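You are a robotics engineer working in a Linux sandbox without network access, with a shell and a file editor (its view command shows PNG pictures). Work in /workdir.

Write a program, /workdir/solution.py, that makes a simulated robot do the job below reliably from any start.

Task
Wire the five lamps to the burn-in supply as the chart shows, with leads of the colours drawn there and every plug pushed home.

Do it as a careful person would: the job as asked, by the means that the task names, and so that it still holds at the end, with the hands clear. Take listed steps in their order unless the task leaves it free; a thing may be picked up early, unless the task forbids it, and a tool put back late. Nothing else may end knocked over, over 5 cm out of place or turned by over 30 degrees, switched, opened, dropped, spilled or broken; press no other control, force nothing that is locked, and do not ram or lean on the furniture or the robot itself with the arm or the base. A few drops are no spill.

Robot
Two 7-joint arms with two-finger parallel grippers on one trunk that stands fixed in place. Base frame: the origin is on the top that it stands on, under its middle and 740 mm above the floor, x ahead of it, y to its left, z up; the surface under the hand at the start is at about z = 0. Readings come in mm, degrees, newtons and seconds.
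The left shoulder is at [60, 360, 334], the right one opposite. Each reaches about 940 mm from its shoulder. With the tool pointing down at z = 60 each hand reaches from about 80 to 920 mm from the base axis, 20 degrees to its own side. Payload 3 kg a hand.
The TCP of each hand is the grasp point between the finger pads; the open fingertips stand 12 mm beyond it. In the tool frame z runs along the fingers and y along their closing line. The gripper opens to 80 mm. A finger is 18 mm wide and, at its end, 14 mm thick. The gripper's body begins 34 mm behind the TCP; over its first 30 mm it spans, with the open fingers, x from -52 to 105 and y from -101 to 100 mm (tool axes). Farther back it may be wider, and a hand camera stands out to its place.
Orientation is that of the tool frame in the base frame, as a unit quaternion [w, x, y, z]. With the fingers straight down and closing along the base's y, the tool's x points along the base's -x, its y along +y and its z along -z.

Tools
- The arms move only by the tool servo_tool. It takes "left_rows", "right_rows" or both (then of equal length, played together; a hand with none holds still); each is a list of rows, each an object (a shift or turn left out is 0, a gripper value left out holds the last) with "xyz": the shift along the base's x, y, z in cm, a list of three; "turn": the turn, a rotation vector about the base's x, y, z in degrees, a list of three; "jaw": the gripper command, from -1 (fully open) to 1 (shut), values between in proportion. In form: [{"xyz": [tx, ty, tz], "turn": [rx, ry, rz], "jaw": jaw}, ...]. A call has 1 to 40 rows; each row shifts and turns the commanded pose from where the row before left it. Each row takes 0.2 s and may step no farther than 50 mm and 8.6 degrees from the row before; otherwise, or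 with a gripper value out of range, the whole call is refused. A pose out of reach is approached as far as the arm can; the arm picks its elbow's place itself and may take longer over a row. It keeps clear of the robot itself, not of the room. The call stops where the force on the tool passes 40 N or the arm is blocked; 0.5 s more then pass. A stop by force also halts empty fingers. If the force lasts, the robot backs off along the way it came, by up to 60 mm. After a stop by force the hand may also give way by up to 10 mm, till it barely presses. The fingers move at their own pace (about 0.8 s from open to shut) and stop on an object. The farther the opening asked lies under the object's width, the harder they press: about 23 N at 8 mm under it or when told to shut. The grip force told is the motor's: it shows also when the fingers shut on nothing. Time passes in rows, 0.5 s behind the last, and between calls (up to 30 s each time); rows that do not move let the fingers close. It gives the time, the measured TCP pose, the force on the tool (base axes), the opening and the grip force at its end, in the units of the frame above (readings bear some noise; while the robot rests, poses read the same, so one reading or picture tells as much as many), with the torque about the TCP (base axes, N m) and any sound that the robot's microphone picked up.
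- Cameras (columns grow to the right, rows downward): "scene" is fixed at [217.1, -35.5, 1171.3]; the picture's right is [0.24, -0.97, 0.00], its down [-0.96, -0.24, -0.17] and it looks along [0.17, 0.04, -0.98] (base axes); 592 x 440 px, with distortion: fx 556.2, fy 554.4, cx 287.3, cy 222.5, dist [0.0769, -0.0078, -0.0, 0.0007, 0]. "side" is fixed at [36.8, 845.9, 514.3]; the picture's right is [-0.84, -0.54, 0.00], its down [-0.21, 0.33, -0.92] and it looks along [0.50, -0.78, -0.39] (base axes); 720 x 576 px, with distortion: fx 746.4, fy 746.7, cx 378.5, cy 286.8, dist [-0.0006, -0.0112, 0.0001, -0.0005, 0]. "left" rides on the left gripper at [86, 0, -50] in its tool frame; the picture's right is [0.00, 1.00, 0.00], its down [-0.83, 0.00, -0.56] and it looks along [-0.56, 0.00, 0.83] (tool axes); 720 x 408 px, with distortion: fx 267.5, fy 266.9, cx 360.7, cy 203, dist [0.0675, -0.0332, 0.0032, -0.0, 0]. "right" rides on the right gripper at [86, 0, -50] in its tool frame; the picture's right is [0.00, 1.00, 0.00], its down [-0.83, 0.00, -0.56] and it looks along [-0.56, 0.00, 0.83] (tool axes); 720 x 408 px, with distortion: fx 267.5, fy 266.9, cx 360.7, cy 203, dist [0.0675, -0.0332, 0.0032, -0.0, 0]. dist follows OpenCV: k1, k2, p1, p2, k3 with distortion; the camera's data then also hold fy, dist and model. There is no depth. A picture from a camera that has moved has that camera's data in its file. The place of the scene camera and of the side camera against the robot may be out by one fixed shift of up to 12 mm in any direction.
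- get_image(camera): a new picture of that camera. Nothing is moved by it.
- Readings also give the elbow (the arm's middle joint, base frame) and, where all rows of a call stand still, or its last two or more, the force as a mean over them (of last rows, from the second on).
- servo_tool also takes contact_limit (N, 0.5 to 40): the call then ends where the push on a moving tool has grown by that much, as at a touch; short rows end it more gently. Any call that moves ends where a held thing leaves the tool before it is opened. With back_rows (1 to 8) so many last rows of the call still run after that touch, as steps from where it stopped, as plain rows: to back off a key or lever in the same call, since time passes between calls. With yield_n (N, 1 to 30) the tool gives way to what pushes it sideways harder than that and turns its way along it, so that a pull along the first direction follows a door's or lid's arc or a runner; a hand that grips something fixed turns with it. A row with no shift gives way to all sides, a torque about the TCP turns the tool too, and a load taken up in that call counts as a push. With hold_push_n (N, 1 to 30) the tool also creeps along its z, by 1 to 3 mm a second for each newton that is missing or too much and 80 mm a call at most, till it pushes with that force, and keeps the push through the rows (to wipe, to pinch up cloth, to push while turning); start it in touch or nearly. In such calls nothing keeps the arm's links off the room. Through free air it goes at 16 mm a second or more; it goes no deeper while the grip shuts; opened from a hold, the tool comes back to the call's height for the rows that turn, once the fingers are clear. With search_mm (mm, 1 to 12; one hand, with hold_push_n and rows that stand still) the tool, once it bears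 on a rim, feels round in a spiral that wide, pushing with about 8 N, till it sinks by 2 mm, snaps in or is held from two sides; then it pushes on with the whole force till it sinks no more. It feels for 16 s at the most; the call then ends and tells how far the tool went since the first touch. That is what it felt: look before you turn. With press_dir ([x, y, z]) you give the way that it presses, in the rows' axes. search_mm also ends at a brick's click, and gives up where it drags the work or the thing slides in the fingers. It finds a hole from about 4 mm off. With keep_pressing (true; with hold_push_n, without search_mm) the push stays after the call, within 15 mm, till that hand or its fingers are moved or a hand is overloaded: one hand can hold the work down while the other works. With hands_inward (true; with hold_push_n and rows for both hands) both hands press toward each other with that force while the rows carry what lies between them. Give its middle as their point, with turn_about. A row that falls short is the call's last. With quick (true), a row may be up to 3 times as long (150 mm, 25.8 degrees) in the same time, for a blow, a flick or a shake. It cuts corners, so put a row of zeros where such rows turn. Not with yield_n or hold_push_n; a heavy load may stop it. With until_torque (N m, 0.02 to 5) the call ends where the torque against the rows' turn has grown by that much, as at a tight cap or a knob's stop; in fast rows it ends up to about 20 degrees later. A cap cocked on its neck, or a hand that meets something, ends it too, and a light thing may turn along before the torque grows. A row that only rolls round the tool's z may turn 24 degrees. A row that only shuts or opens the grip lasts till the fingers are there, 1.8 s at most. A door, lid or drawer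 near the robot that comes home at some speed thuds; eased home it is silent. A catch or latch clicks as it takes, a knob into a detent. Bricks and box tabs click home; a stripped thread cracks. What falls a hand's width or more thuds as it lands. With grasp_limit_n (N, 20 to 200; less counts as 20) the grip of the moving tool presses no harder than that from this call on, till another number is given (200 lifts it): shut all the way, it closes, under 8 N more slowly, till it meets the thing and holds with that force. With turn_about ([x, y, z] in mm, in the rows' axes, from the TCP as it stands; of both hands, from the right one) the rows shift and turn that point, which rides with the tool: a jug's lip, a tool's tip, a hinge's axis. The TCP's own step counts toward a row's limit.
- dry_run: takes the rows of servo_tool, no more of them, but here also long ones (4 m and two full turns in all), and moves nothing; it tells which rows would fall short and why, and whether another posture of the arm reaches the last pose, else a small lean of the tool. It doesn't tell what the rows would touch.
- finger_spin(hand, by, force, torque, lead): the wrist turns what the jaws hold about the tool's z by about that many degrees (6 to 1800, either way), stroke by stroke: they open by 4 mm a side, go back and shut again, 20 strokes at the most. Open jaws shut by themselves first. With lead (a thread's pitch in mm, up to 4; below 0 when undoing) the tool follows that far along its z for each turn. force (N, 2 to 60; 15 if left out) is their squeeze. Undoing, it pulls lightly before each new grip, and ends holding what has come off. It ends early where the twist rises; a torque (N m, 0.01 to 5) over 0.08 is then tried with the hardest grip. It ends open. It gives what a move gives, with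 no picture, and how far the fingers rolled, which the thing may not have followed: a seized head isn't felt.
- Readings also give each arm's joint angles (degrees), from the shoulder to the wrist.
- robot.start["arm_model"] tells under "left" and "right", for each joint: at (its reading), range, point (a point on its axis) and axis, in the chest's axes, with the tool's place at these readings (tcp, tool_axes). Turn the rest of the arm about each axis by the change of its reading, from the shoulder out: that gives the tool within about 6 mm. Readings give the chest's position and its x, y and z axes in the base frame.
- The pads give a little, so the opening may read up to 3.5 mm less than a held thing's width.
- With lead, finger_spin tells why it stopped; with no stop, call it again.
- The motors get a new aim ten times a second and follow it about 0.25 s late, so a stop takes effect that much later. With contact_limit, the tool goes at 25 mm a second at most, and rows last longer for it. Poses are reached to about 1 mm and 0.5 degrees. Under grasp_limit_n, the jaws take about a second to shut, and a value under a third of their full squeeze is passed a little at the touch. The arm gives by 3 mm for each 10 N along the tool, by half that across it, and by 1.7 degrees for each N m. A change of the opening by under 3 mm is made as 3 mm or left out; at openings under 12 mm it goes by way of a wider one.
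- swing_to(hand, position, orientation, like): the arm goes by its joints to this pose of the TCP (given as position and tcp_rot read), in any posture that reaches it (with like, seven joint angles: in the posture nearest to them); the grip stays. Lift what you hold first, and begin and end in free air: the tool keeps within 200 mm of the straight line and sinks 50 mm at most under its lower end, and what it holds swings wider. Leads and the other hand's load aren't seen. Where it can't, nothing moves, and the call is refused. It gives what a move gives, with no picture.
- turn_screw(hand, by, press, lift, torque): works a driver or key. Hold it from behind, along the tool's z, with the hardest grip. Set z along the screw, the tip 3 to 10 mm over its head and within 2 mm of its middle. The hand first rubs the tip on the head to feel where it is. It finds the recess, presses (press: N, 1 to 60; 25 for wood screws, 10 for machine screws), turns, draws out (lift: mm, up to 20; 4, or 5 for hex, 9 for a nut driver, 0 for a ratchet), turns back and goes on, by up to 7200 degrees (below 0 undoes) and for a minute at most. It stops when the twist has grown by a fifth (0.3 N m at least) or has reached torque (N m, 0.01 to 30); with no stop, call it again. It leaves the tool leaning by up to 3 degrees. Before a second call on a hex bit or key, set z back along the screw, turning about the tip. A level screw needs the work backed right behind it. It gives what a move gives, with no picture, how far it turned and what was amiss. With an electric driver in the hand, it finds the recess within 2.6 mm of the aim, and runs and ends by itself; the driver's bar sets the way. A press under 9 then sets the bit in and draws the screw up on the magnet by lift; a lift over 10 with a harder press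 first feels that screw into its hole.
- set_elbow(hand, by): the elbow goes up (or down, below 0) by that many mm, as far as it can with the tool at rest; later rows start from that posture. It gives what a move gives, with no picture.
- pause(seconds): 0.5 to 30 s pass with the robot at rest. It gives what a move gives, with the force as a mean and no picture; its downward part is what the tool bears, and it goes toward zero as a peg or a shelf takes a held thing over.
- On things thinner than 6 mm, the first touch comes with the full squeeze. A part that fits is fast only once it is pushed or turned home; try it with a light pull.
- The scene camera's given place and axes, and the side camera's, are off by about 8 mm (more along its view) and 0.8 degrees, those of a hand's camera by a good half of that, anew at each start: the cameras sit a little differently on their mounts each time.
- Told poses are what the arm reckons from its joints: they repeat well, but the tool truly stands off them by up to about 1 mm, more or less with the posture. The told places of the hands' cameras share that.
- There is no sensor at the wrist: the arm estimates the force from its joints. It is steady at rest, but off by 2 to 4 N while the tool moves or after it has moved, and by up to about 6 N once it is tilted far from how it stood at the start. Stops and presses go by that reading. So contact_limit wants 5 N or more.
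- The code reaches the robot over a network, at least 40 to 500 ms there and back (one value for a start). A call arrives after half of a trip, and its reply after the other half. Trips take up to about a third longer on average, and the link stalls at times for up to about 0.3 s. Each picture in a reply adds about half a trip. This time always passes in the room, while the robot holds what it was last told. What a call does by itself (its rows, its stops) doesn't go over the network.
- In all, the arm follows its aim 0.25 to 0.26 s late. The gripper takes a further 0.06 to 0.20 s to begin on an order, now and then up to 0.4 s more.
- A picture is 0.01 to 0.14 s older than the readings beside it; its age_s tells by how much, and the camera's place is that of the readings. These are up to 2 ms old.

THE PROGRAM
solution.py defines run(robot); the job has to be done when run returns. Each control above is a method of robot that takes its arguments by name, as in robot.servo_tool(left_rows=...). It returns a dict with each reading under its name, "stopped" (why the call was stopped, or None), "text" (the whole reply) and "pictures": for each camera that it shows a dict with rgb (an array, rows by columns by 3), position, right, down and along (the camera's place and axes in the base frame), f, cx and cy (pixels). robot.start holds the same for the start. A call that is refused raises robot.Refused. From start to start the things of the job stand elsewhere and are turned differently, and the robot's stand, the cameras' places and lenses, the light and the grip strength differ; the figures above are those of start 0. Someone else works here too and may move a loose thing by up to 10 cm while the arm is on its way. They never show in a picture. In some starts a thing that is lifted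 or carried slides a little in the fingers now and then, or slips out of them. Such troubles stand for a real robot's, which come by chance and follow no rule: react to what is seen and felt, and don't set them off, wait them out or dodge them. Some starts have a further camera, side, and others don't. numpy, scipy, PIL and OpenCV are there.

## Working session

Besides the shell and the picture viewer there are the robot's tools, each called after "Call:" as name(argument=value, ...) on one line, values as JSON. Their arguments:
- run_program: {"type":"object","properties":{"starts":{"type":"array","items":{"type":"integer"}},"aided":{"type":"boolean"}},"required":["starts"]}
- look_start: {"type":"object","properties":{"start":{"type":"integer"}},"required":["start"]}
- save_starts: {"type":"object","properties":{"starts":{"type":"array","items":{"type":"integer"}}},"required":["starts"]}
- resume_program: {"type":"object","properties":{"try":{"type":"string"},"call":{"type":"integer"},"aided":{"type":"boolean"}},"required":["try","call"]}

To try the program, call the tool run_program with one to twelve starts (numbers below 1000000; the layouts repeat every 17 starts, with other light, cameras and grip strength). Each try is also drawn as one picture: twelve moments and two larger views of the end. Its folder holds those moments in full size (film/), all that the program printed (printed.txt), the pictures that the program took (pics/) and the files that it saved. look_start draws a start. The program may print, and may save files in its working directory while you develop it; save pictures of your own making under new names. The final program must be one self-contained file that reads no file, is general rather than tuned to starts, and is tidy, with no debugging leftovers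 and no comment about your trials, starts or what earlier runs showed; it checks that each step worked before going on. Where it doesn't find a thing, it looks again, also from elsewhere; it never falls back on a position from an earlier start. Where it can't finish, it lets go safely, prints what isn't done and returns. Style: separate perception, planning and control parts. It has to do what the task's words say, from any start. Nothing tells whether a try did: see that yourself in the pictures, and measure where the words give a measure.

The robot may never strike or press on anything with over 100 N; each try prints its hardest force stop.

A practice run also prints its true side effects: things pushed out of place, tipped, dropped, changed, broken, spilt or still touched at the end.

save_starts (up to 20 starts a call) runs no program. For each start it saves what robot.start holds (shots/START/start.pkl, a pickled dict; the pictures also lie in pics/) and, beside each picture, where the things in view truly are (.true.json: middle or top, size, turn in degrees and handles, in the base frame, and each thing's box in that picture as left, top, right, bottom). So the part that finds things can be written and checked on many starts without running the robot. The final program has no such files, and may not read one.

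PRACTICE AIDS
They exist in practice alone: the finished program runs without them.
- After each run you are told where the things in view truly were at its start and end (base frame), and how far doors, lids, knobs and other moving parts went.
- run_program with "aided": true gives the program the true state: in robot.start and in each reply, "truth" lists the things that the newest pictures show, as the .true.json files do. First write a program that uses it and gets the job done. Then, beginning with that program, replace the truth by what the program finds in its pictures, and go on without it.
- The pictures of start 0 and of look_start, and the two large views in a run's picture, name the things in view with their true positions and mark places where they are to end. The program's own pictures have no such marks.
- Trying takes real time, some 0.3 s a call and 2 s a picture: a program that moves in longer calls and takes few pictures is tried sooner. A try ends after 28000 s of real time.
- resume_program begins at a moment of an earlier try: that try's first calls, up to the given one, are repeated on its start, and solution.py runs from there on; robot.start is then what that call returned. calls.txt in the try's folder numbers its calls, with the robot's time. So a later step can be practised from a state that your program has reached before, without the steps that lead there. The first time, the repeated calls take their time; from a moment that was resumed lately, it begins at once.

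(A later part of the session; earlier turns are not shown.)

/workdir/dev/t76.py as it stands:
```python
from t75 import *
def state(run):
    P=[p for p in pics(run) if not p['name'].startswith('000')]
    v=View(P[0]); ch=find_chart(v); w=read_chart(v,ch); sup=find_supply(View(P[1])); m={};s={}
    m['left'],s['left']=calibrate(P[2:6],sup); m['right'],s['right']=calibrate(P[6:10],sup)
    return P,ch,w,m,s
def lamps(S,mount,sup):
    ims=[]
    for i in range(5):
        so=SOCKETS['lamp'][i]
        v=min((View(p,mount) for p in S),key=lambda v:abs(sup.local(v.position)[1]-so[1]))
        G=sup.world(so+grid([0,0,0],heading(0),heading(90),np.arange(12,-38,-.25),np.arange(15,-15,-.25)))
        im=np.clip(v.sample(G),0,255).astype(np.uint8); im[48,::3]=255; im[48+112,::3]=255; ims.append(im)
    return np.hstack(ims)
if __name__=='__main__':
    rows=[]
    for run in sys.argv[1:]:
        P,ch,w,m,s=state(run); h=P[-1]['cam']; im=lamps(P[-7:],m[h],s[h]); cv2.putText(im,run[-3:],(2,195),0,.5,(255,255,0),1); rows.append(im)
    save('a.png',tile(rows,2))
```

Call:
run_program(starts=[369,370,371,372,373,374,375,376,377,383,384,385])

```text
start 369: the program ran to its end; ended at 1477 s after 441 calls; force stops 0; side effects: none; picture: runs/071_start369/film.png
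truly, at the start (base frame, mm): red lead middle [253.0, 232.0, 3.0]; red plug middle [365.0, 189.0, 7.0], turned -122.0 degrees; red plug middle [342.0, 151.0, 7.0], turned -122.0 degrees; blue lead middle [357.0, 241.0, 3.0]; blue plug middle [469.0, 232.0, 7.0], turned -91.0 degrees; blue plug middle [468.0, 188.0, 7.0], turned -91.0 degrees; green lead middle [482.0, -444.0, 3.0]; green plug middle [574.0, -367.0, 7.0], turned -60.0 degrees; green plug middle [595.0, -405.0, 7.0], turned -60.0 degrees; black lead middle [363.0, 465.0, 3.0]; black plug middle [470.0, 411.0, 7.0], turned -127.0 degrees; black plug middle [444.0, 376.0, 7.0], turned -127.0 degrees; orange lead middle [296.0, -419.0, 3.0]; orange plug middle [414.0, -391.0, 7.0], turned -87.0 degrees; orange plug middle [416.0, -435.0, 7.0], turned -87.0 degrees; wiring chart middle [679.0, 313.0, 133.0], turned -91.0 degrees
truly, at the end (base frame, mm): red lead middle [319.0, 15.0, 37.0]; red plug middle [446.0, 15.0, 98.0], turned -132.0 degrees; red plug middle [366.0, 80.0, 40.0], turned 90.0 degrees; blue lead middle [316.0, 89.0, 41.0]; blue plug middle [366.0, 15.0, 40.0], turned -90.0 degrees; blue plug middle [446.0, 80.0, 98.0], turned 90.0 degrees; green lead middle [308.0, -145.0, 36.0]; green plug middle [366.0, -50.0, 40.0], turned -90.0 degrees; green plug middle [446.0, -180.0, 97.0], turned -91.0 degrees; black lead middle [319.0, -40.0, 36.0]; black plug middle [366.0, -115.0, 40.0], turned -90.0 degrees; black plug middle [446.0, -50.0, 97.0], turned 86.0 degrees; orange lead middle [342.0, -194.0, 36.0]; orange plug middle [366.0, -180.0, 40.0], turned -90.0 degrees; orange plug middle [446.0, -115.0, 98.0], turned 76.0 degrees

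start 370: the program ran to its end; ended at 1420 s after 425 calls; force stops 0; side effects: none; picture: runs/071_start370/film.png
truly, at the start (base frame, mm): red lead middle [357.0, 307.0, 4.0]; red plug middle [470.0, 280.0, 7.0], turned -114.0 degrees; red plug middle [462.0, 240.0, 7.0], turned -114.0 degrees; blue lead middle [394.0, 365.0, 4.0]; blue plug middle [514.0, 383.0, 7.0], turned -92.0 degrees; blue plug middle [509.0, 340.0, 7.0], turned -94.0 degrees; green lead middle [443.0, -277.0, 3.0]; green plug middle [542.0, -209.0, 7.0], turned -66.0 degrees; green plug middle [559.0, -249.0, 7.0], turned -66.0 degrees; black lead middle [262.0, 425.0, 3.0]; black plug middle [370.0, 479.0, 7.0], turned -74.0 degrees; black plug middle [382.0, 436.0, 7.0], turned -74.0 degrees; orange lead middle [440.0, -384.0, 3.0]; orange plug middle [543.0, -322.0, 7.0], turned -70.0 degrees; orange plug middle [559.0, -364.0, 7.0], turned -70.0 degrees; wiring chart middle [671.0, 449.0, 133.0], turned -96.0 degrees
truly, at the end (base frame, mm): red lead middle [345.0, 130.0, 40.0]; red plug middle [446.0, 65.0, 98.0], turned -88.0 degrees; red plug middle [366.0, 130.0, 40.0], turned 90.0 degrees; blue lead middle [320.0, 138.0, 69.0]; blue plug middle [446.0, 130.0, 98.0], turned -113.0 degrees; blue plug middle [366.0, 65.0, 40.0], turned -90.0 degrees; green lead middle [349.0, -23.0, 51.0]; green plug middle [446.0, -130.0, 98.0], turned 110.0 degrees; green plug middle [366.0, 0.0, 40.0], turned -90.0 degrees; black lead middle [324.0, 15.0, 51.0]; black plug middle [366.0, -65.0, 40.0], turned -90.0 degrees; black plug middle [446.0, 0.0, 98.0], turned -88.0 degrees; orange lead middle [344.0, -146.0, 36.0]; orange plug middle [366.0, -130.0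, 40.0], turned -90.0 degrees; orange plug middle [446.0, -65.0, 98.0], turned 88.0 degrees

start 371: the program ran to its end; ended at 1236 s after 366 calls; force stops 0; side effects: none; picture: runs/071_start371/film.png
truly, at the start (base frame, mm): red lead middle [335.0, 313.0, 3.0]; red plug middle [445.0, 264.0, 7.0], turned -125.0 degrees; red plug middle [420.0, 228.0, 7.0], turned -125.0 degrees; blue lead middle [408.0, 245.0, 5.0]; blue plug middle [518.0, 285.0, 7.0], turned -78.0 degrees; blue plug middle [527.0, 242.0, 7.0], turned -78.0 degrees; green lead middle [477.0, -281.0, 3.0]; green plug middle [596.0, -264.0, 7.0], turned -92.0 degrees; green plug middle [595.0, -308.0, 7.0], turned -92.0 degrees; black lead middle [283.0, 386.0, 4.0]; black plug middle [371.0, 468.0, 7.0], turned -58.0 degrees; black plug middle [395.0, 430.0, 7.0], turned -57.0 degrees; orange lead middle [322.0, -423.0, 3.0]; orange plug middle [426.0, -362.0, 7.0], turned -69.0 degrees; orange plug middle [441.0, -403.0, 7.0], turned -70.0 degrees; wiring chart middle [671.0, 432.0, 133.0], turned -92.0 degrees
truly, at the end (base frame, mm): red lead middle [350.0, 146.0, 37.0]; red plug middle [366.0, 130.0, 40.0], turned -90.0 degrees; red plug middle [446.0, 65.0, 98.0], turned 90.0 degrees; blue lead middle [310.0, 96.0, 39.0]; blue plug middle [366.0, 65.0, 40.0], turned -90.0 degrees; blue plug middle [446.0, 130.0, 98.0], turned -90.0 degrees; green lead middle [318.0, -85.0, 38.0]; green plug middle [366.0, 0.0, 40.0], turned -90.0 degrees; green plug middle [446.0, -130.0, 98.0], turned -75.0 degrees; black lead middle [318.0, 9.0, 46.0]; black plug middle [366.0, -65.0, 40.0], turned -90.0 degrees; black plug middle [446.0, 0.0, 98.0], turned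 87.0 degrees; orange lead middle [350.0, -149.0, 37.0]; orange plug middle [366.0, -130.0, 40.0], turned -90.0 degrees; orange plug middle [446.0, -65.0, 98.0], turned 90.0 degrees

start 372: the program ran to its end; ended at 2841 s after 959 calls; force stops 0; side effects: none; picture: runs/071_start372/film.png
truly, at the start (base frame, mm): red lead middle [282.0, 126.0, 4.0]; red plug middle [406.0, 101.0, 7.0], turned -113.0 degrees; red plug middle [374.0, 59.0, 7.0], turned -107.0 degrees; blue lead middle [262.0, 157.0, 3.0]; blue plug middle [378.0, 189.0, 7.0], turned -85.0 degrees; blue plug middle [381.0, 144.0, 7.0], turned -87.0 degrees; green lead middle [386.0, -461.0, 4.0]; green plug middle [493.0, -421.0, 7.0], turned -73.0 degrees; green plug middle [506.0, -463.0, 7.0], turned -73.0 degrees; black lead middle [288.0, 360.0, 3.0]; black plug middle [408.0, 356.0, 7.0], turned -102.0 degrees; black plug middle [398.0, 313.0, 7.0], turned -103.0 degrees; orange lead middle [305.0, -431.0, 3.0]; orange plug middle [425.0, -434.0, 7.0], turned -102.0 degrees; orange plug middle [416.0, -477.0, 7.0], turned -102.0 degrees; wiring chart middle [553.0, 274.0, 133.0], turned -93.0 degrees
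truly, at the end (base frame, mm): red lead middle [293.0, -20.0, 43.0]; red plug middle [316.0, -20.0, 40.0], turned 90.0 degrees; red plug middle [396.0, -85.0, 98.0], turned 68.0 degrees; blue lead middle [271.0, -8.0, 43.0]; blue plug middle [316.0, -85.0, 40.0], turned -90.0 degrees; blue plug middle [396.0, -20.0, 98.0], turned 65.0 degrees; green lead middle [280.0, -243.0, 38.0]; green plug middle [396.0, -280.0, 98.0], turned -95.0 degrees; green plug middle [315.0, -151.0, 40.0], turned -87.0 degrees; black lead middle [309.0, -183.0, 69.0]; black plug middle [316.0, -215.0, 40.0], turned -90.0 degrees; black plug middle [396.0, -150.0, 98.0], turned 90.0 degrees; orange lead middle [273.0, -229.0, 42.0]; orange plug middle [395.0, -215.0, 97.0], turned -44.0 degrees; orange plug middle [316.0, -280.0, 40.0], turned -96.0 degrees

start 373: the program ran to its end; ended at 1258 s after 397 calls; force stops 0; side effects: none; picture: runs/071_start373/film.png
truly, at the start (base frame, mm): red lead middle [258.0, 314.0, 4.0]; red plug middle [378.0, 321.0, 7.0], turned -95.0 degrees; red plug middle [373.0, 277.0, 7.0], turned -97.0 degrees; blue lead middle [270.0, 358.0, 4.0]; blue plug middle [377.0, 402.0, 7.0], turned -80.0 degrees; blue plug middle [394.0, 364.0, 7.0], turned -84.0 degrees; green lead middle [460.0, -145.0, 6.0]; green plug middle [584.0, -142.0, 7.0], turned -118.0 degrees; green plug middle [563.0, -181.0, 7.0], turned -118.0 degrees; black lead middle [325.0, 491.0, 3.0]; black plug middle [442.0, 516.0, 7.0], turned -89.0 degrees; black plug middle [443.0, 472.0, 7.0], turned -89.0 degrees; orange lead middle [372.0, -175.0, 3.0]; orange plug middle [496.0, -186.0, 7.0], turned -120.0 degrees; orange plug middle [474.0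, -224.0, 7.0], turned -120.0 degrees; wiring chart middle [658.0, 514.0, 133.0], turned -79.0 degrees
truly, at the end (base frame, mm): red lead middle [343.0, 190.0, 39.0]; red plug middle [366.0, 180.0, 40.0], turned 90.0 degrees; red plug middle [446.0, 115.0, 98.0], turned 88.0 degrees; blue lead middle [319.0, 183.0, 63.0]; blue plug middle [446.0, 180.0, 97.0], turned 91.0 degrees; blue plug middle [366.0, 115.0, 40.0], turned -90.0 degrees; green lead middle [345.0, -42.0, 51.0]; green plug middle [446.0, -80.0, 98.0], turned -90.0 degrees; green plug middle [366.0, 50.0, 40.0], turned -90.0 degrees; black lead middle [324.0, 58.0, 47.0]; black plug middle [366.0, -15.0, 40.0], turned -90.0 degrees; black plug middle [446.0, 50.0, 98.0], turned -90.0 degrees; orange lead middle [327.0, -11.0, 47.0]; orange plug middle [446.0, -15.0, 98.0], turned 90.0 degrees; orange plug middle [366.0, -80.0, 40.0], turned -90.0 degrees

start 374: the program ran to its end; ended at 1121 s after 366 calls; force stops 0; side effects: none; picture: runs/071_start374/film.png
truly, at the start (base frame, mm): red lead middle [230.0, 157.0, 3.0]; red plug middle [345.0, 193.0, 7.0], turned -83.0 degrees; red plug middle [350.0, 149.0, 7.0], turned -83.0 degrees; blue lead middle [259.0, 241.0, 3.0]; blue plug middle [354.0, 315.0, 7.0], turned -62.0 degrees; blue plug middle [374.0, 276.0, 7.0], turned -62.0 degrees; green lead middle [352.0, -315.0, 3.0]; green plug middle [469.0, -289.0, 7.0], turned -88.0 degrees; green plug middle [470.0, -333.0, 7.0], turned -88.0 degrees; black lead middle [357.0, 345.0, 3.0]; black plug middle [458.0, 375.0, 7.0], turned -61.0 degrees; black plug middle [479.0, 336.0, 7.0], turned -61.0 degrees; orange lead middle [349.0, -501.0, 3.0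]; orange plug middle [433.0, -415.0, 7.0], turned -55.0 degrees; orange plug middle [458.0, -451.0, 7.0], turned -55.0 degrees; wiring chart middle [676.0, 331.0, 133.0], turned -82.0 degrees
truly, at the end (base frame, mm): red lead middle [314.0, 20.0, 38.0]; red plug middle [366.0, 80.0, 40.0], turned -90.0 degrees; red plug middle [446.0, 15.0, 98.0], turned 51.0 degrees; blue lead middle [313.0, 80.0, 39.0]; blue plug middle [446.0, 80.0, 98.0], turned 91.0 degrees; blue plug middle [366.0, 15.0, 40.0], turned -90.0 degrees; green lead middle [313.0, -147.0, 37.0]; green plug middle [446.0, -180.0, 98.0], turned 90.0 degrees; green plug middle [366.0, -50.0, 40.0], turned -90.0 degrees; black lead middle [337.0, -35.0, 51.0]; black plug middle [366.0, -115.0, 40.0], turned -90.0 degrees; black plug middle [446.0, -50.0, 98.0], turned -90.0 degrees; orange lead middle [347.0, -197.0, 37.0]; orange plug middle [366.0, -180.0, 40.0], turned -90.0 degrees; orange plug middle [446.0, -115.0, 98.0], turned 89.0 degrees

start 375: the program ran to its end; ended at 1340 s after 397 calls; force stops 0; side effects: none; picture: runs/071_start375/film.png
truly, at the start (base frame, mm): red lead middle [338.0, 140.0, 3.0]; red plug middle [441.0, 202.0, 7.0], turned -70.0 degrees; red plug middle [457.0, 160.0, 7.0], turned -70.0 degrees; blue lead middle [284.0, 329.0, 3.0]; blue plug middle [402.0, 310.0, 7.0], turned -110.0 degrees; blue plug middle [387.0, 268.0, 7.0], turned -110.0 degrees; green lead middle [449.0, -272.0, 3.0]; green plug middle [572.0, -262.0, 7.0], turned -109.0 degrees; green plug middle [558.0, -304.0, 7.0], turned -109.0 degrees; black lead middle [310.0, 426.0, 3.0]; black plug middle [430.0, 439.0, 7.0], turned -94.0 degrees;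 black plug middle [426.0, 395.0, 7.0], turned -94.0 degrees; orange lead middle [311.0, -394.0, 3.0]; orange plug middle [431.0, -395.0, 7.0], turned -101.0 degrees; orange plug middle [423.0, -439.0, 7.0], turned -101.0 degrees; wiring chart middle [670.0, 254.0, 133.0], turned -79.0 degrees
truly, at the end (base frame, mm): red lead middle [316.0, 20.0, 37.0]; red plug middle [366.0, 80.0, 40.0], turned -90.0 degrees; red plug middle [446.0, 15.0, 98.0], turned 87.0 degrees; blue lead middle [319.0, 86.0, 36.0]; blue plug middle [446.0, 80.0, 98.0], turned 91.0 degrees; blue plug middle [366.0, 15.0, 40.0], turned -90.0 degrees; green lead middle [310.0, -146.0, 45.0]; green plug middle [446.0, -180.0, 98.0], turned 90.0 degrees; green plug middle [366.0, -50.0, 40.0], turned -90.0 degrees; black lead middle [316.0, -42.0, 40.0]; black plug middle [366.0, -115.0, 40.0], turned -90.0 degrees; black plug middle [446.0, -50.0, 98.0], turned 88.0 degrees; orange lead middle [337.0, -191.0, 37.0]; orange plug middle [366.0, -180.0, 40.0], turned -90.0 degrees; orange plug middle [446.0, -115.0, 98.0], turned 89.0 degrees

start 376: the program ran to its end; ended at 1377 s after 427 calls; force stops 0; side effects: none; picture: runs/071_start376/film.png
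truly, at the start (base frame, mm): red lead middle [364.0, 205.0, 4.0]; red plug middle [478.0, 152.0, 7.0], turned -126.0 degrees; red plug middle [441.0, 120.0, 7.0], turned -120.0 degrees; blue lead middle [335.0, 246.0, 3.0]; blue plug middle [456.0, 246.0, 7.0], turned -103.0 degrees; blue plug middle [446.0, 203.0, 7.0], turned -102.0 degrees; green lead middle [287.0, -396.0, 3.0]; green plug middle [390.0, -333.0, 7.0], turned -69.0 degrees; green plug middle [405.0, -375.0, 7.0], turned -69.0 degrees; black lead middle [361.0, 330.0, 3.0]; black plug middle [470.0, 379.0, 7.0], turned -76.0 degrees; black plug middle [482.0, 337.0, 7.0], turned -76.0 degrees; orange lead middle [458.0, -387.0, 5.0]; orange plug middle [567.0, -431.0, 7.0], turned -123.0 degrees; orange plug middle [542.0, -467.0, 7.0], turned -124.0 degrees; wiring chart middle [650.0, 360.0, 133.0], turned -85.0 degrees
truly, at the end (base frame, mm): red lead middle [331.0, 39.0, 39.0]; red plug middle [366.0, 30.0, 40.0], turned 90.0 degrees; red plug middle [446.0, -35.0, 98.0], turned -90.0 degrees; blue lead middle [326.0, 42.0, 47.0]; blue plug middle [366.0, -35.0, 40.0], turned -90.0 degrees; blue plug middle [446.0, 30.0, 98.0], turned -90.0 degrees; green lead middle [350.0, -122.0, 48.0]; green plug middle [446.0, -230.0, 98.0], turned 101.0 degrees; green plug middle [366.0, -100.0, 40.0], turned -90.0 degrees; black lead middle [320.0, -89.0, 33.0]; black plug middle [366.0, -165.0, 40.0], turned -90.0 degrees; black plug middle [446.0, -100.0, 98.0], turned 90.0 degrees; orange lead middle [319.0, -229.0, 40.0]; orange plug middle [366.0, -230.0, 40.0], turned -90.0 degrees; orange plug middle [446.0, -165.0, 98.0], turned -90.0 degrees

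start 377: the program ran to its end; ended at 1514 s after 443 calls; force stops 0; side effects: none; picture: runs/071_start377/film.png
truly, at the start (base frame, mm): red lead middle [343.0, 215.0, 3.0]; red plug middle [463.0, 218.0, 7.0], turned -100.0 degrees; red plug middle [456.0, 174.0, 7.0], turned -100.0 degrees; blue lead middle [276.0, 349.0, 4.0]; blue plug middle [390.0, 314.0, 7.0], turned -115.0 degrees; blue plug middle [370.0, 275.0, 7.0], turned -118.0 degrees; green lead middle [296.0, -266.0, 3.0]; green plug middle [415.0, -283.0, 7.0], turned -108.0 degrees; green plug middle [401.0, -324.0, 7.0], turned -108.0 degrees; black lead middle [266.0, 380.0, 6.0]; black plug middle [373.0, 432.0, 7.0], turned -75.0 degrees; black plug middle [389.0, 380.0, 7.0], turned -84.0 degrees; orange lead middle [401.0, -374.0, 3.0]; orange plug middle [521.0, -364.0, 7.0], turned -96.0 degrees; orange plug middle [516.0, -408.0, 7.0], turned -96.0 degrees; wiring chart middle [659.0, 352.0, 133.0], turned -79.0 degrees
truly, at the end (base frame, mm): red lead middle [324.0, 2.0, 58.0]; red plug middle [366.0, 80.0, 40.0], turned -90.0 degrees; red plug middle [446.0, 15.0, 98.0], turned 90.0 degrees; blue lead middle [315.0, 82.0, 77.0]; blue plug middle [446.0, 80.0, 98.0], turned -90.0 degrees; blue plug middle [366.0, 15.0, 40.0], turned -90.0 degrees; green lead middle [315.0, -136.0, 51.0]; green plug middle [366.0, -50.0, 40.0], turned 90.0 degrees; green plug middle [446.0, -180.0, 98.0], turned 90.0 degrees; black lead middle [325.0, -35.0, 41.0]; black plug middle [366.0, -115.0, 40.0], turned -90.0 degrees; black plug middle [446.0, -50.0, 98.0], turned 81.0 degrees; orange lead middle [343.0, -195.0, 38.0]; orange plug middle [366.0, -180.0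, 40.0], turned -90.0 degrees; orange plug middle [446.0, -115.0, 98.0], turned 90.0 degrees

start 383: the program ran to its end; ended at 1556 s after 465 calls; force stops 1, the hardest at 49 N; side effects: none; picture: runs/071_start383/film.png
truly, at the start (base frame, mm): red lead middle [311.0, 131.0, 3.0]; red plug middle [429.0, 106.0, 7.0], turned -112.0 degrees; red plug middle [412.0, 66.0, 7.0], turned -112.0 degrees; blue lead middle [253.0, 204.0, 3.0]; blue plug middle [369.0, 231.0, 7.0], turned -87.0 degrees; blue plug middle [372.0, 188.0, 7.0], turned -90.0 degrees; green lead middle [429.0, -466.0, 3.0]; green plug middle [525.0, -466.0, 7.0], turned -68.0 degrees; green plug middle [542.0, -506.0, 7.0], turned -68.0 degrees; black lead middle [252.0, 275.0, 3.0]; black plug middle [366.0, 314.0, 7.0], turned -82.0 degrees; black plug middle [372.0, 270.0, 7.0], turned -82.0 degrees; orange lead middle [329.0, -526.0, 3.0]; orange plug middle [444.0, -489.0, 7.0], turned -83.0 degrees; orange plug middle [449.0, -533.0, 7.0], turned -83.0 degrees; wiring chart middle [636.0, 228.0, 133.0], turned -81.0 degrees
truly, at the end (base frame, mm): red lead middle [291.0, -6.0, 40.0]; red plug middle [316.0, -20.0, 40.0], turned 90.0 degrees; red plug middle [396.0, -85.0, 98.0], turned 90.0 degrees; blue lead middle [273.0, -5.0, 45.0]; blue plug middle [316.0, -85.0, 40.0], turned -90.0 degrees; blue plug middle [396.0, -20.0, 98.0], turned -86.0 degrees; green lead middle [276.0, -240.0, 48.0]; green plug middle [316.0, -150.0, 40.0], turned -90.0 degrees; green plug middle [396.0, -280.0, 98.0], turned 90.0 degrees; black lead middle [269.0, -140.0, 34.0]; black plug middle [316.0, -215.0, 40.0], turned -90.0 degrees; black plug middle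 [396.0, -150.0, 98.0], turned 90.0 degrees; orange lead middle [267.0, -234.0, 43.0]; orange plug middle [396.0, -215.0, 98.0], turned 90.0 degrees; orange plug middle [316.0, -280.0, 40.0], turned 88.0 degrees

start 384: the program ran to its end; ended at 1291 s after 393 calls; force stops 0; side effects: none; picture: runs/071_start384/film.png
truly, at the start (base frame, mm): red lead middle [407.0, 240.0, 3.0]; red plug middle [520.0, 290.0, 7.0], turned -87.0 degrees; red plug middle [522.0, 246.0, 7.0], turned -87.0 degrees; blue lead middle [280.0, 275.0, 4.0]; blue plug middle [387.0, 329.0, 7.0], turned -70.0 degrees; blue plug middle [400.0, 288.0, 7.0], turned -74.0 degrees; green lead middle [463.0, -309.0, 3.0]; green plug middle [582.0, -328.0, 7.0], turned -110.0 degrees; green plug middle [567.0, -370.0, 7.0], turned -110.0 degrees; black lead middle [340.0, 352.0, 3.0]; black plug middle [433.0, 428.0, 7.0], turned -61.0 degrees; black plug middle [455.0, 390.0, 7.0], turned -61.0 degrees; orange lead middle [374.0, -275.0, 4.0]; orange plug middle [491.0, -314.0, 7.0], turned -128.0 degrees; orange plug middle [464.0, -348.0, 7.0], turned -128.0 degrees; wiring chart middle [692.0, 317.0, 133.0], turned -96.0 degrees
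truly, at the end (base frame, mm): red lead middle [341.0, 85.0, 39.0]; red plug middle [446.0, 15.0, 98.0], turned 90.0 degrees; red plug middle [366.0, 80.0, 40.0], turned -90.0 degrees; blue lead middle [318.0, 80.0, 38.0]; blue plug middle [446.0, 80.0, 98.0], turned 90.0 degrees; blue plug middle [366.0, 15.0, 40.0], turned -90.0 degrees; green lead middle [309.0, -146.0, 37.0]; green plug middle [366.0, -50.0, 40.0], turned -90.0 degrees; green plug middle [446.0, -180.0, 98.0], turned -90.0 degrees; black lead middle [325.0, -42.0, 36.0]; black plug middle [366.0, -115.0, 40.0], turned -90.0 degrees; black plug middle [446.0, -50.0, 98.0], turned 88.0 degrees; orange lead middle [344.0, -196.0, 41.0]; orange plug middle [446.0, -115.0, 98.0], turned 90.0 degrees; orange plug middle [366.0, -180.0, 40.0], turned 89.0 degrees

start 385: the program ran to its end; ended at 1444 s after 433 calls; force stops 0; side effects: none; picture: runs/071_start385/film.png
truly, at the start (base frame, mm): red lead middle [257.0, 167.0, 4.0]; red plug middle [360.0, 226.0, 7.0], turned -74.0 degrees; red plug middle [373.0, 184.0, 7.0], turned -74.0 degrees; blue lead middle [168.0, 155.0, 3.0]; blue plug middle [279.0, 199.0, 7.0], turned -79.0 degrees; blue plug middle [288.0, 156.0, 7.0], turned -79.0 degrees; green lead middle [314.0, -265.0, 4.0]; green plug middle [421.0, -290.0, 7.0], turned -123.0 degrees; green plug middle [420.0, -336.0, 7.0], turned -119.0 degrees; black lead middle [355.0, 253.0, 3.0]; black plug middle [448.0, 278.0, 7.0], turned -53.0 degrees; black plug middle [475.0, 243.0, 7.0], turned -53.0 degrees; orange lead middle [372.0, -308.0, 3.0]; orange plug middle [483.0, -355.0, 7.0], turned -124.0 degrees; orange plug middle [458.0, -391.0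, 7.0], turned -123.0 degrees; wiring chart middle [636.0, 306.0, 133.0], turned -86.0 degrees
truly, at the end (base frame, mm): red lead middle [254.0, 30.0, 38.0]; red plug middle [316.0, 80.0, 40.0], turned -90.0 degrees; red plug middle [396.0, 15.0, 98.0], turned -90.0 degrees; blue lead middle [277.0, 8.0, 48.0]; blue plug middle [396.0, 80.0, 98.0], turned -90.0 degrees; blue plug middle [316.0, 15.0, 40.0], turned -90.0 degrees; green lead middle [269.0, -141.0, 50.0]; green plug middle [396.0, -180.0, 98.0], turned 136.0 degrees; green plug middle [316.0, -50.0, 40.0], turned -90.0 degrees; black lead middle [331.0, -137.0, 67.0]; black plug middle [396.0, -50.0, 98.0], turned 90.0 degrees; black plug middle [316.0, -115.0, 40.0], turned -90.0 degrees; orange lead middle [298.0, -198.0, 36.0]; orange plug middle [316.0, -180.0, 40.0], turned -90.0 degrees; orange plug middle [396.0, -115.0, 98.0], turned 74.0 degrees
```

```bash
cd /workdir; cmp solution.py dev/final_rev17.py && echo same; for r in runs/071_*; do echo "$r: $(cat $r/printed.txt)"; done; cat dev/t86.py; cd dev; python3 t86.py 071_start372 071_start369 071_start383 071_start373
```

```text
same
runs/071_start369: 
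runs/071_start370: 
runs/071_start371: 
runs/071_start372: 
runs/071_start373: 
runs/071_start374: 
runs/071_start375: 
runs/071_start376: 
runs/071_start377: 
runs/071_start383: 
runs/071_start384: 
runs/071_start385: 
# final inspection of plain runs: gaps + crops of the supply plugs
from t76 import *
rows=[]
for run in sys.argv[1:]:
    P,ch,w,m,s=state(run); h=P[-1]['cam']; sup=s[h]; S=P[-7:]
    maps=[socket_map(View(p,m[h]),sup) for p in S]
    print(run,{c:(lambda g:g and round(g,1))(stand_out(maps,sup,SOCKETS['supply'][w[c]['supply']],c)) for c in COLOURS})
    ims=[]
    for so in SOCKETS['supply']:
        v=min((View(p,m[h]) for p in S),key=lambda v:abs(sup.local(v.position)[1]-so[1]))
        G=sup.world(so+grid([0,0,0],heading(0),heading(90),np.arange(12,-38,-.25),np.arange(15,-15,-.25)))
        im=np.clip(v.sample(G),0,255).astype(np.uint8); im[48,::3]=255; im[48+112,::3]=255; ims.append(im)
    im=np.hstack(ims+[lamps(S,m[h],sup)]); cv2.putText(im,run[-3:],(2,195),0,.5,(255,255,0),1); rows.append(im)
save('a.png',tile(rows,1))
071_start372 {'red': 0.5, 'orange': -0.7, 'green': 0.1, 'blue': -0.3, 'black': -0.9}
071_start369 {'red': -0.1, 'orange': -0.5, 'green': -0.4, 'blue': -0.3, 'black': -0.7}
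071_start383 {'red': 0.0, 'orange': 0.4, 'green': 0.2, 'blue': 0.1, 'black': 0.1}
071_start373 {'red': -0.2, 'orange': -0.0, 'green': 0.1, 'blue': -0.1, 'black': 0.0}
```

View /workdir/v/a.png

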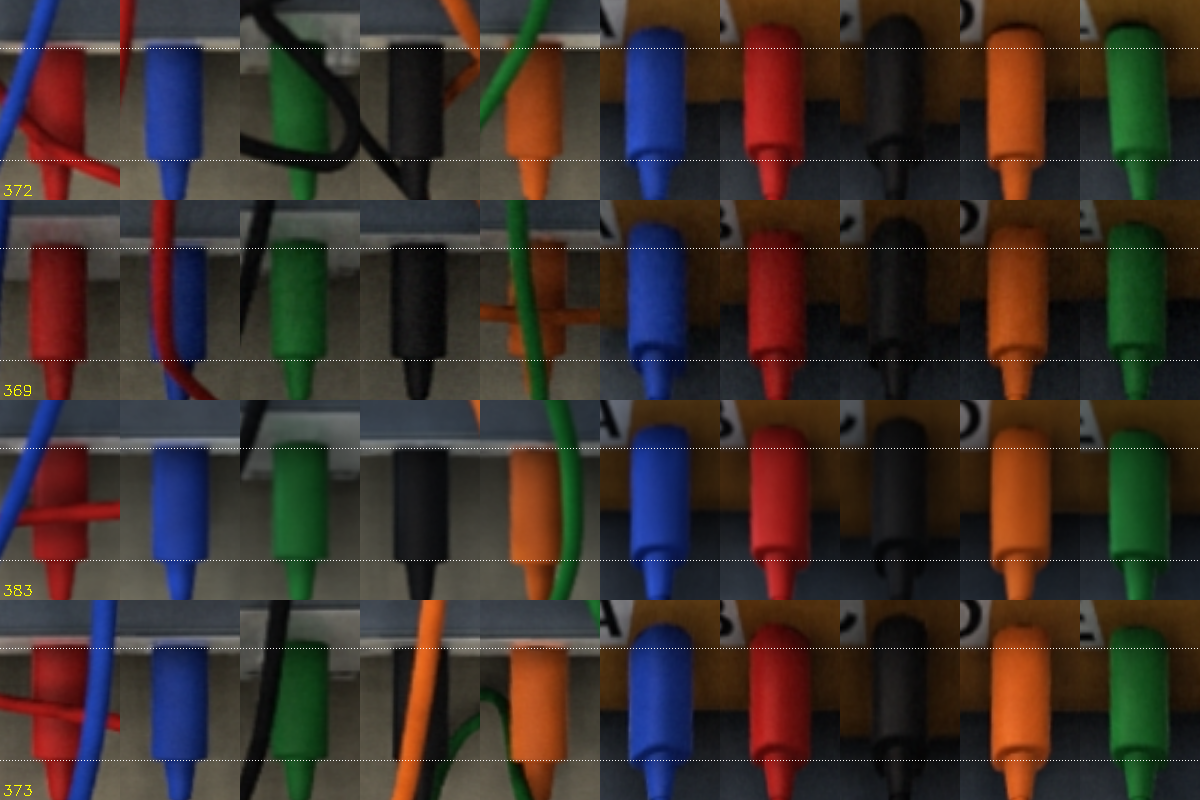

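View /workdir/runs/071_start372/film.png

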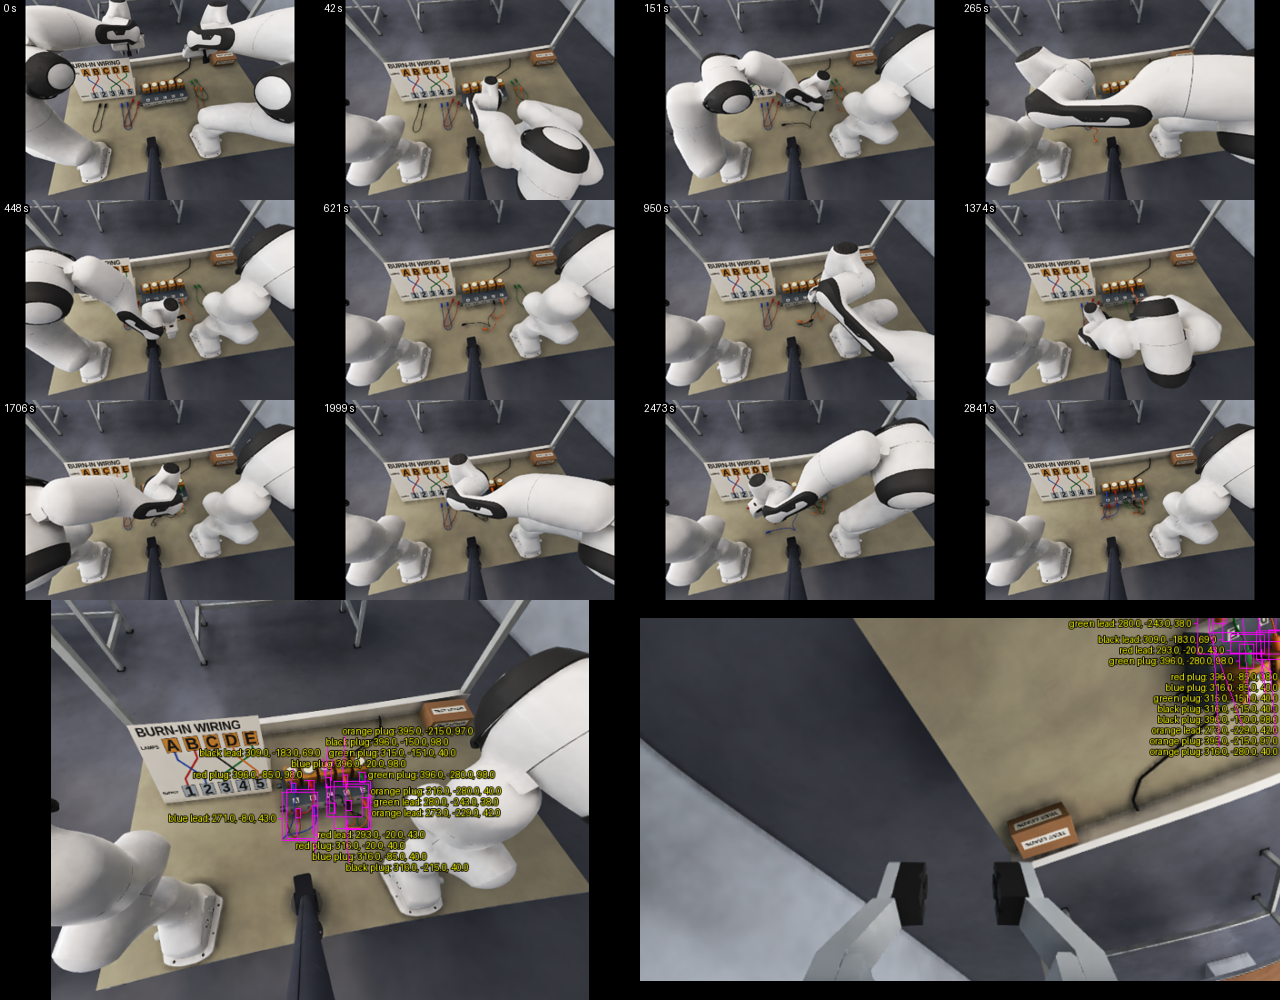

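```bash
cd /workdir; grep -v -E "^[0-9]+ [0-9.]+ s [a-z_]+$" runs/071_start383/calls.txt | head; ls runs/071_start383; cd dev; python3 t78.py 071_start383 0,1,2,3,4,5,6,7,8,9,10,11
```

```text
calls.txt
film
film.png
pics
printed.txt
solution.py
77 77
13 [(0, 27, 1), (1, 56, 1), (2, 88, 1), (3, 117, 1), (4, 143, 1), (5, 173, 1), (6, 202, 1), (7, 229, 1), (8, 255, 1), (9, 284, 3), (10, 322, 1), (11, 351, 1), (12, 378, 8)]
```

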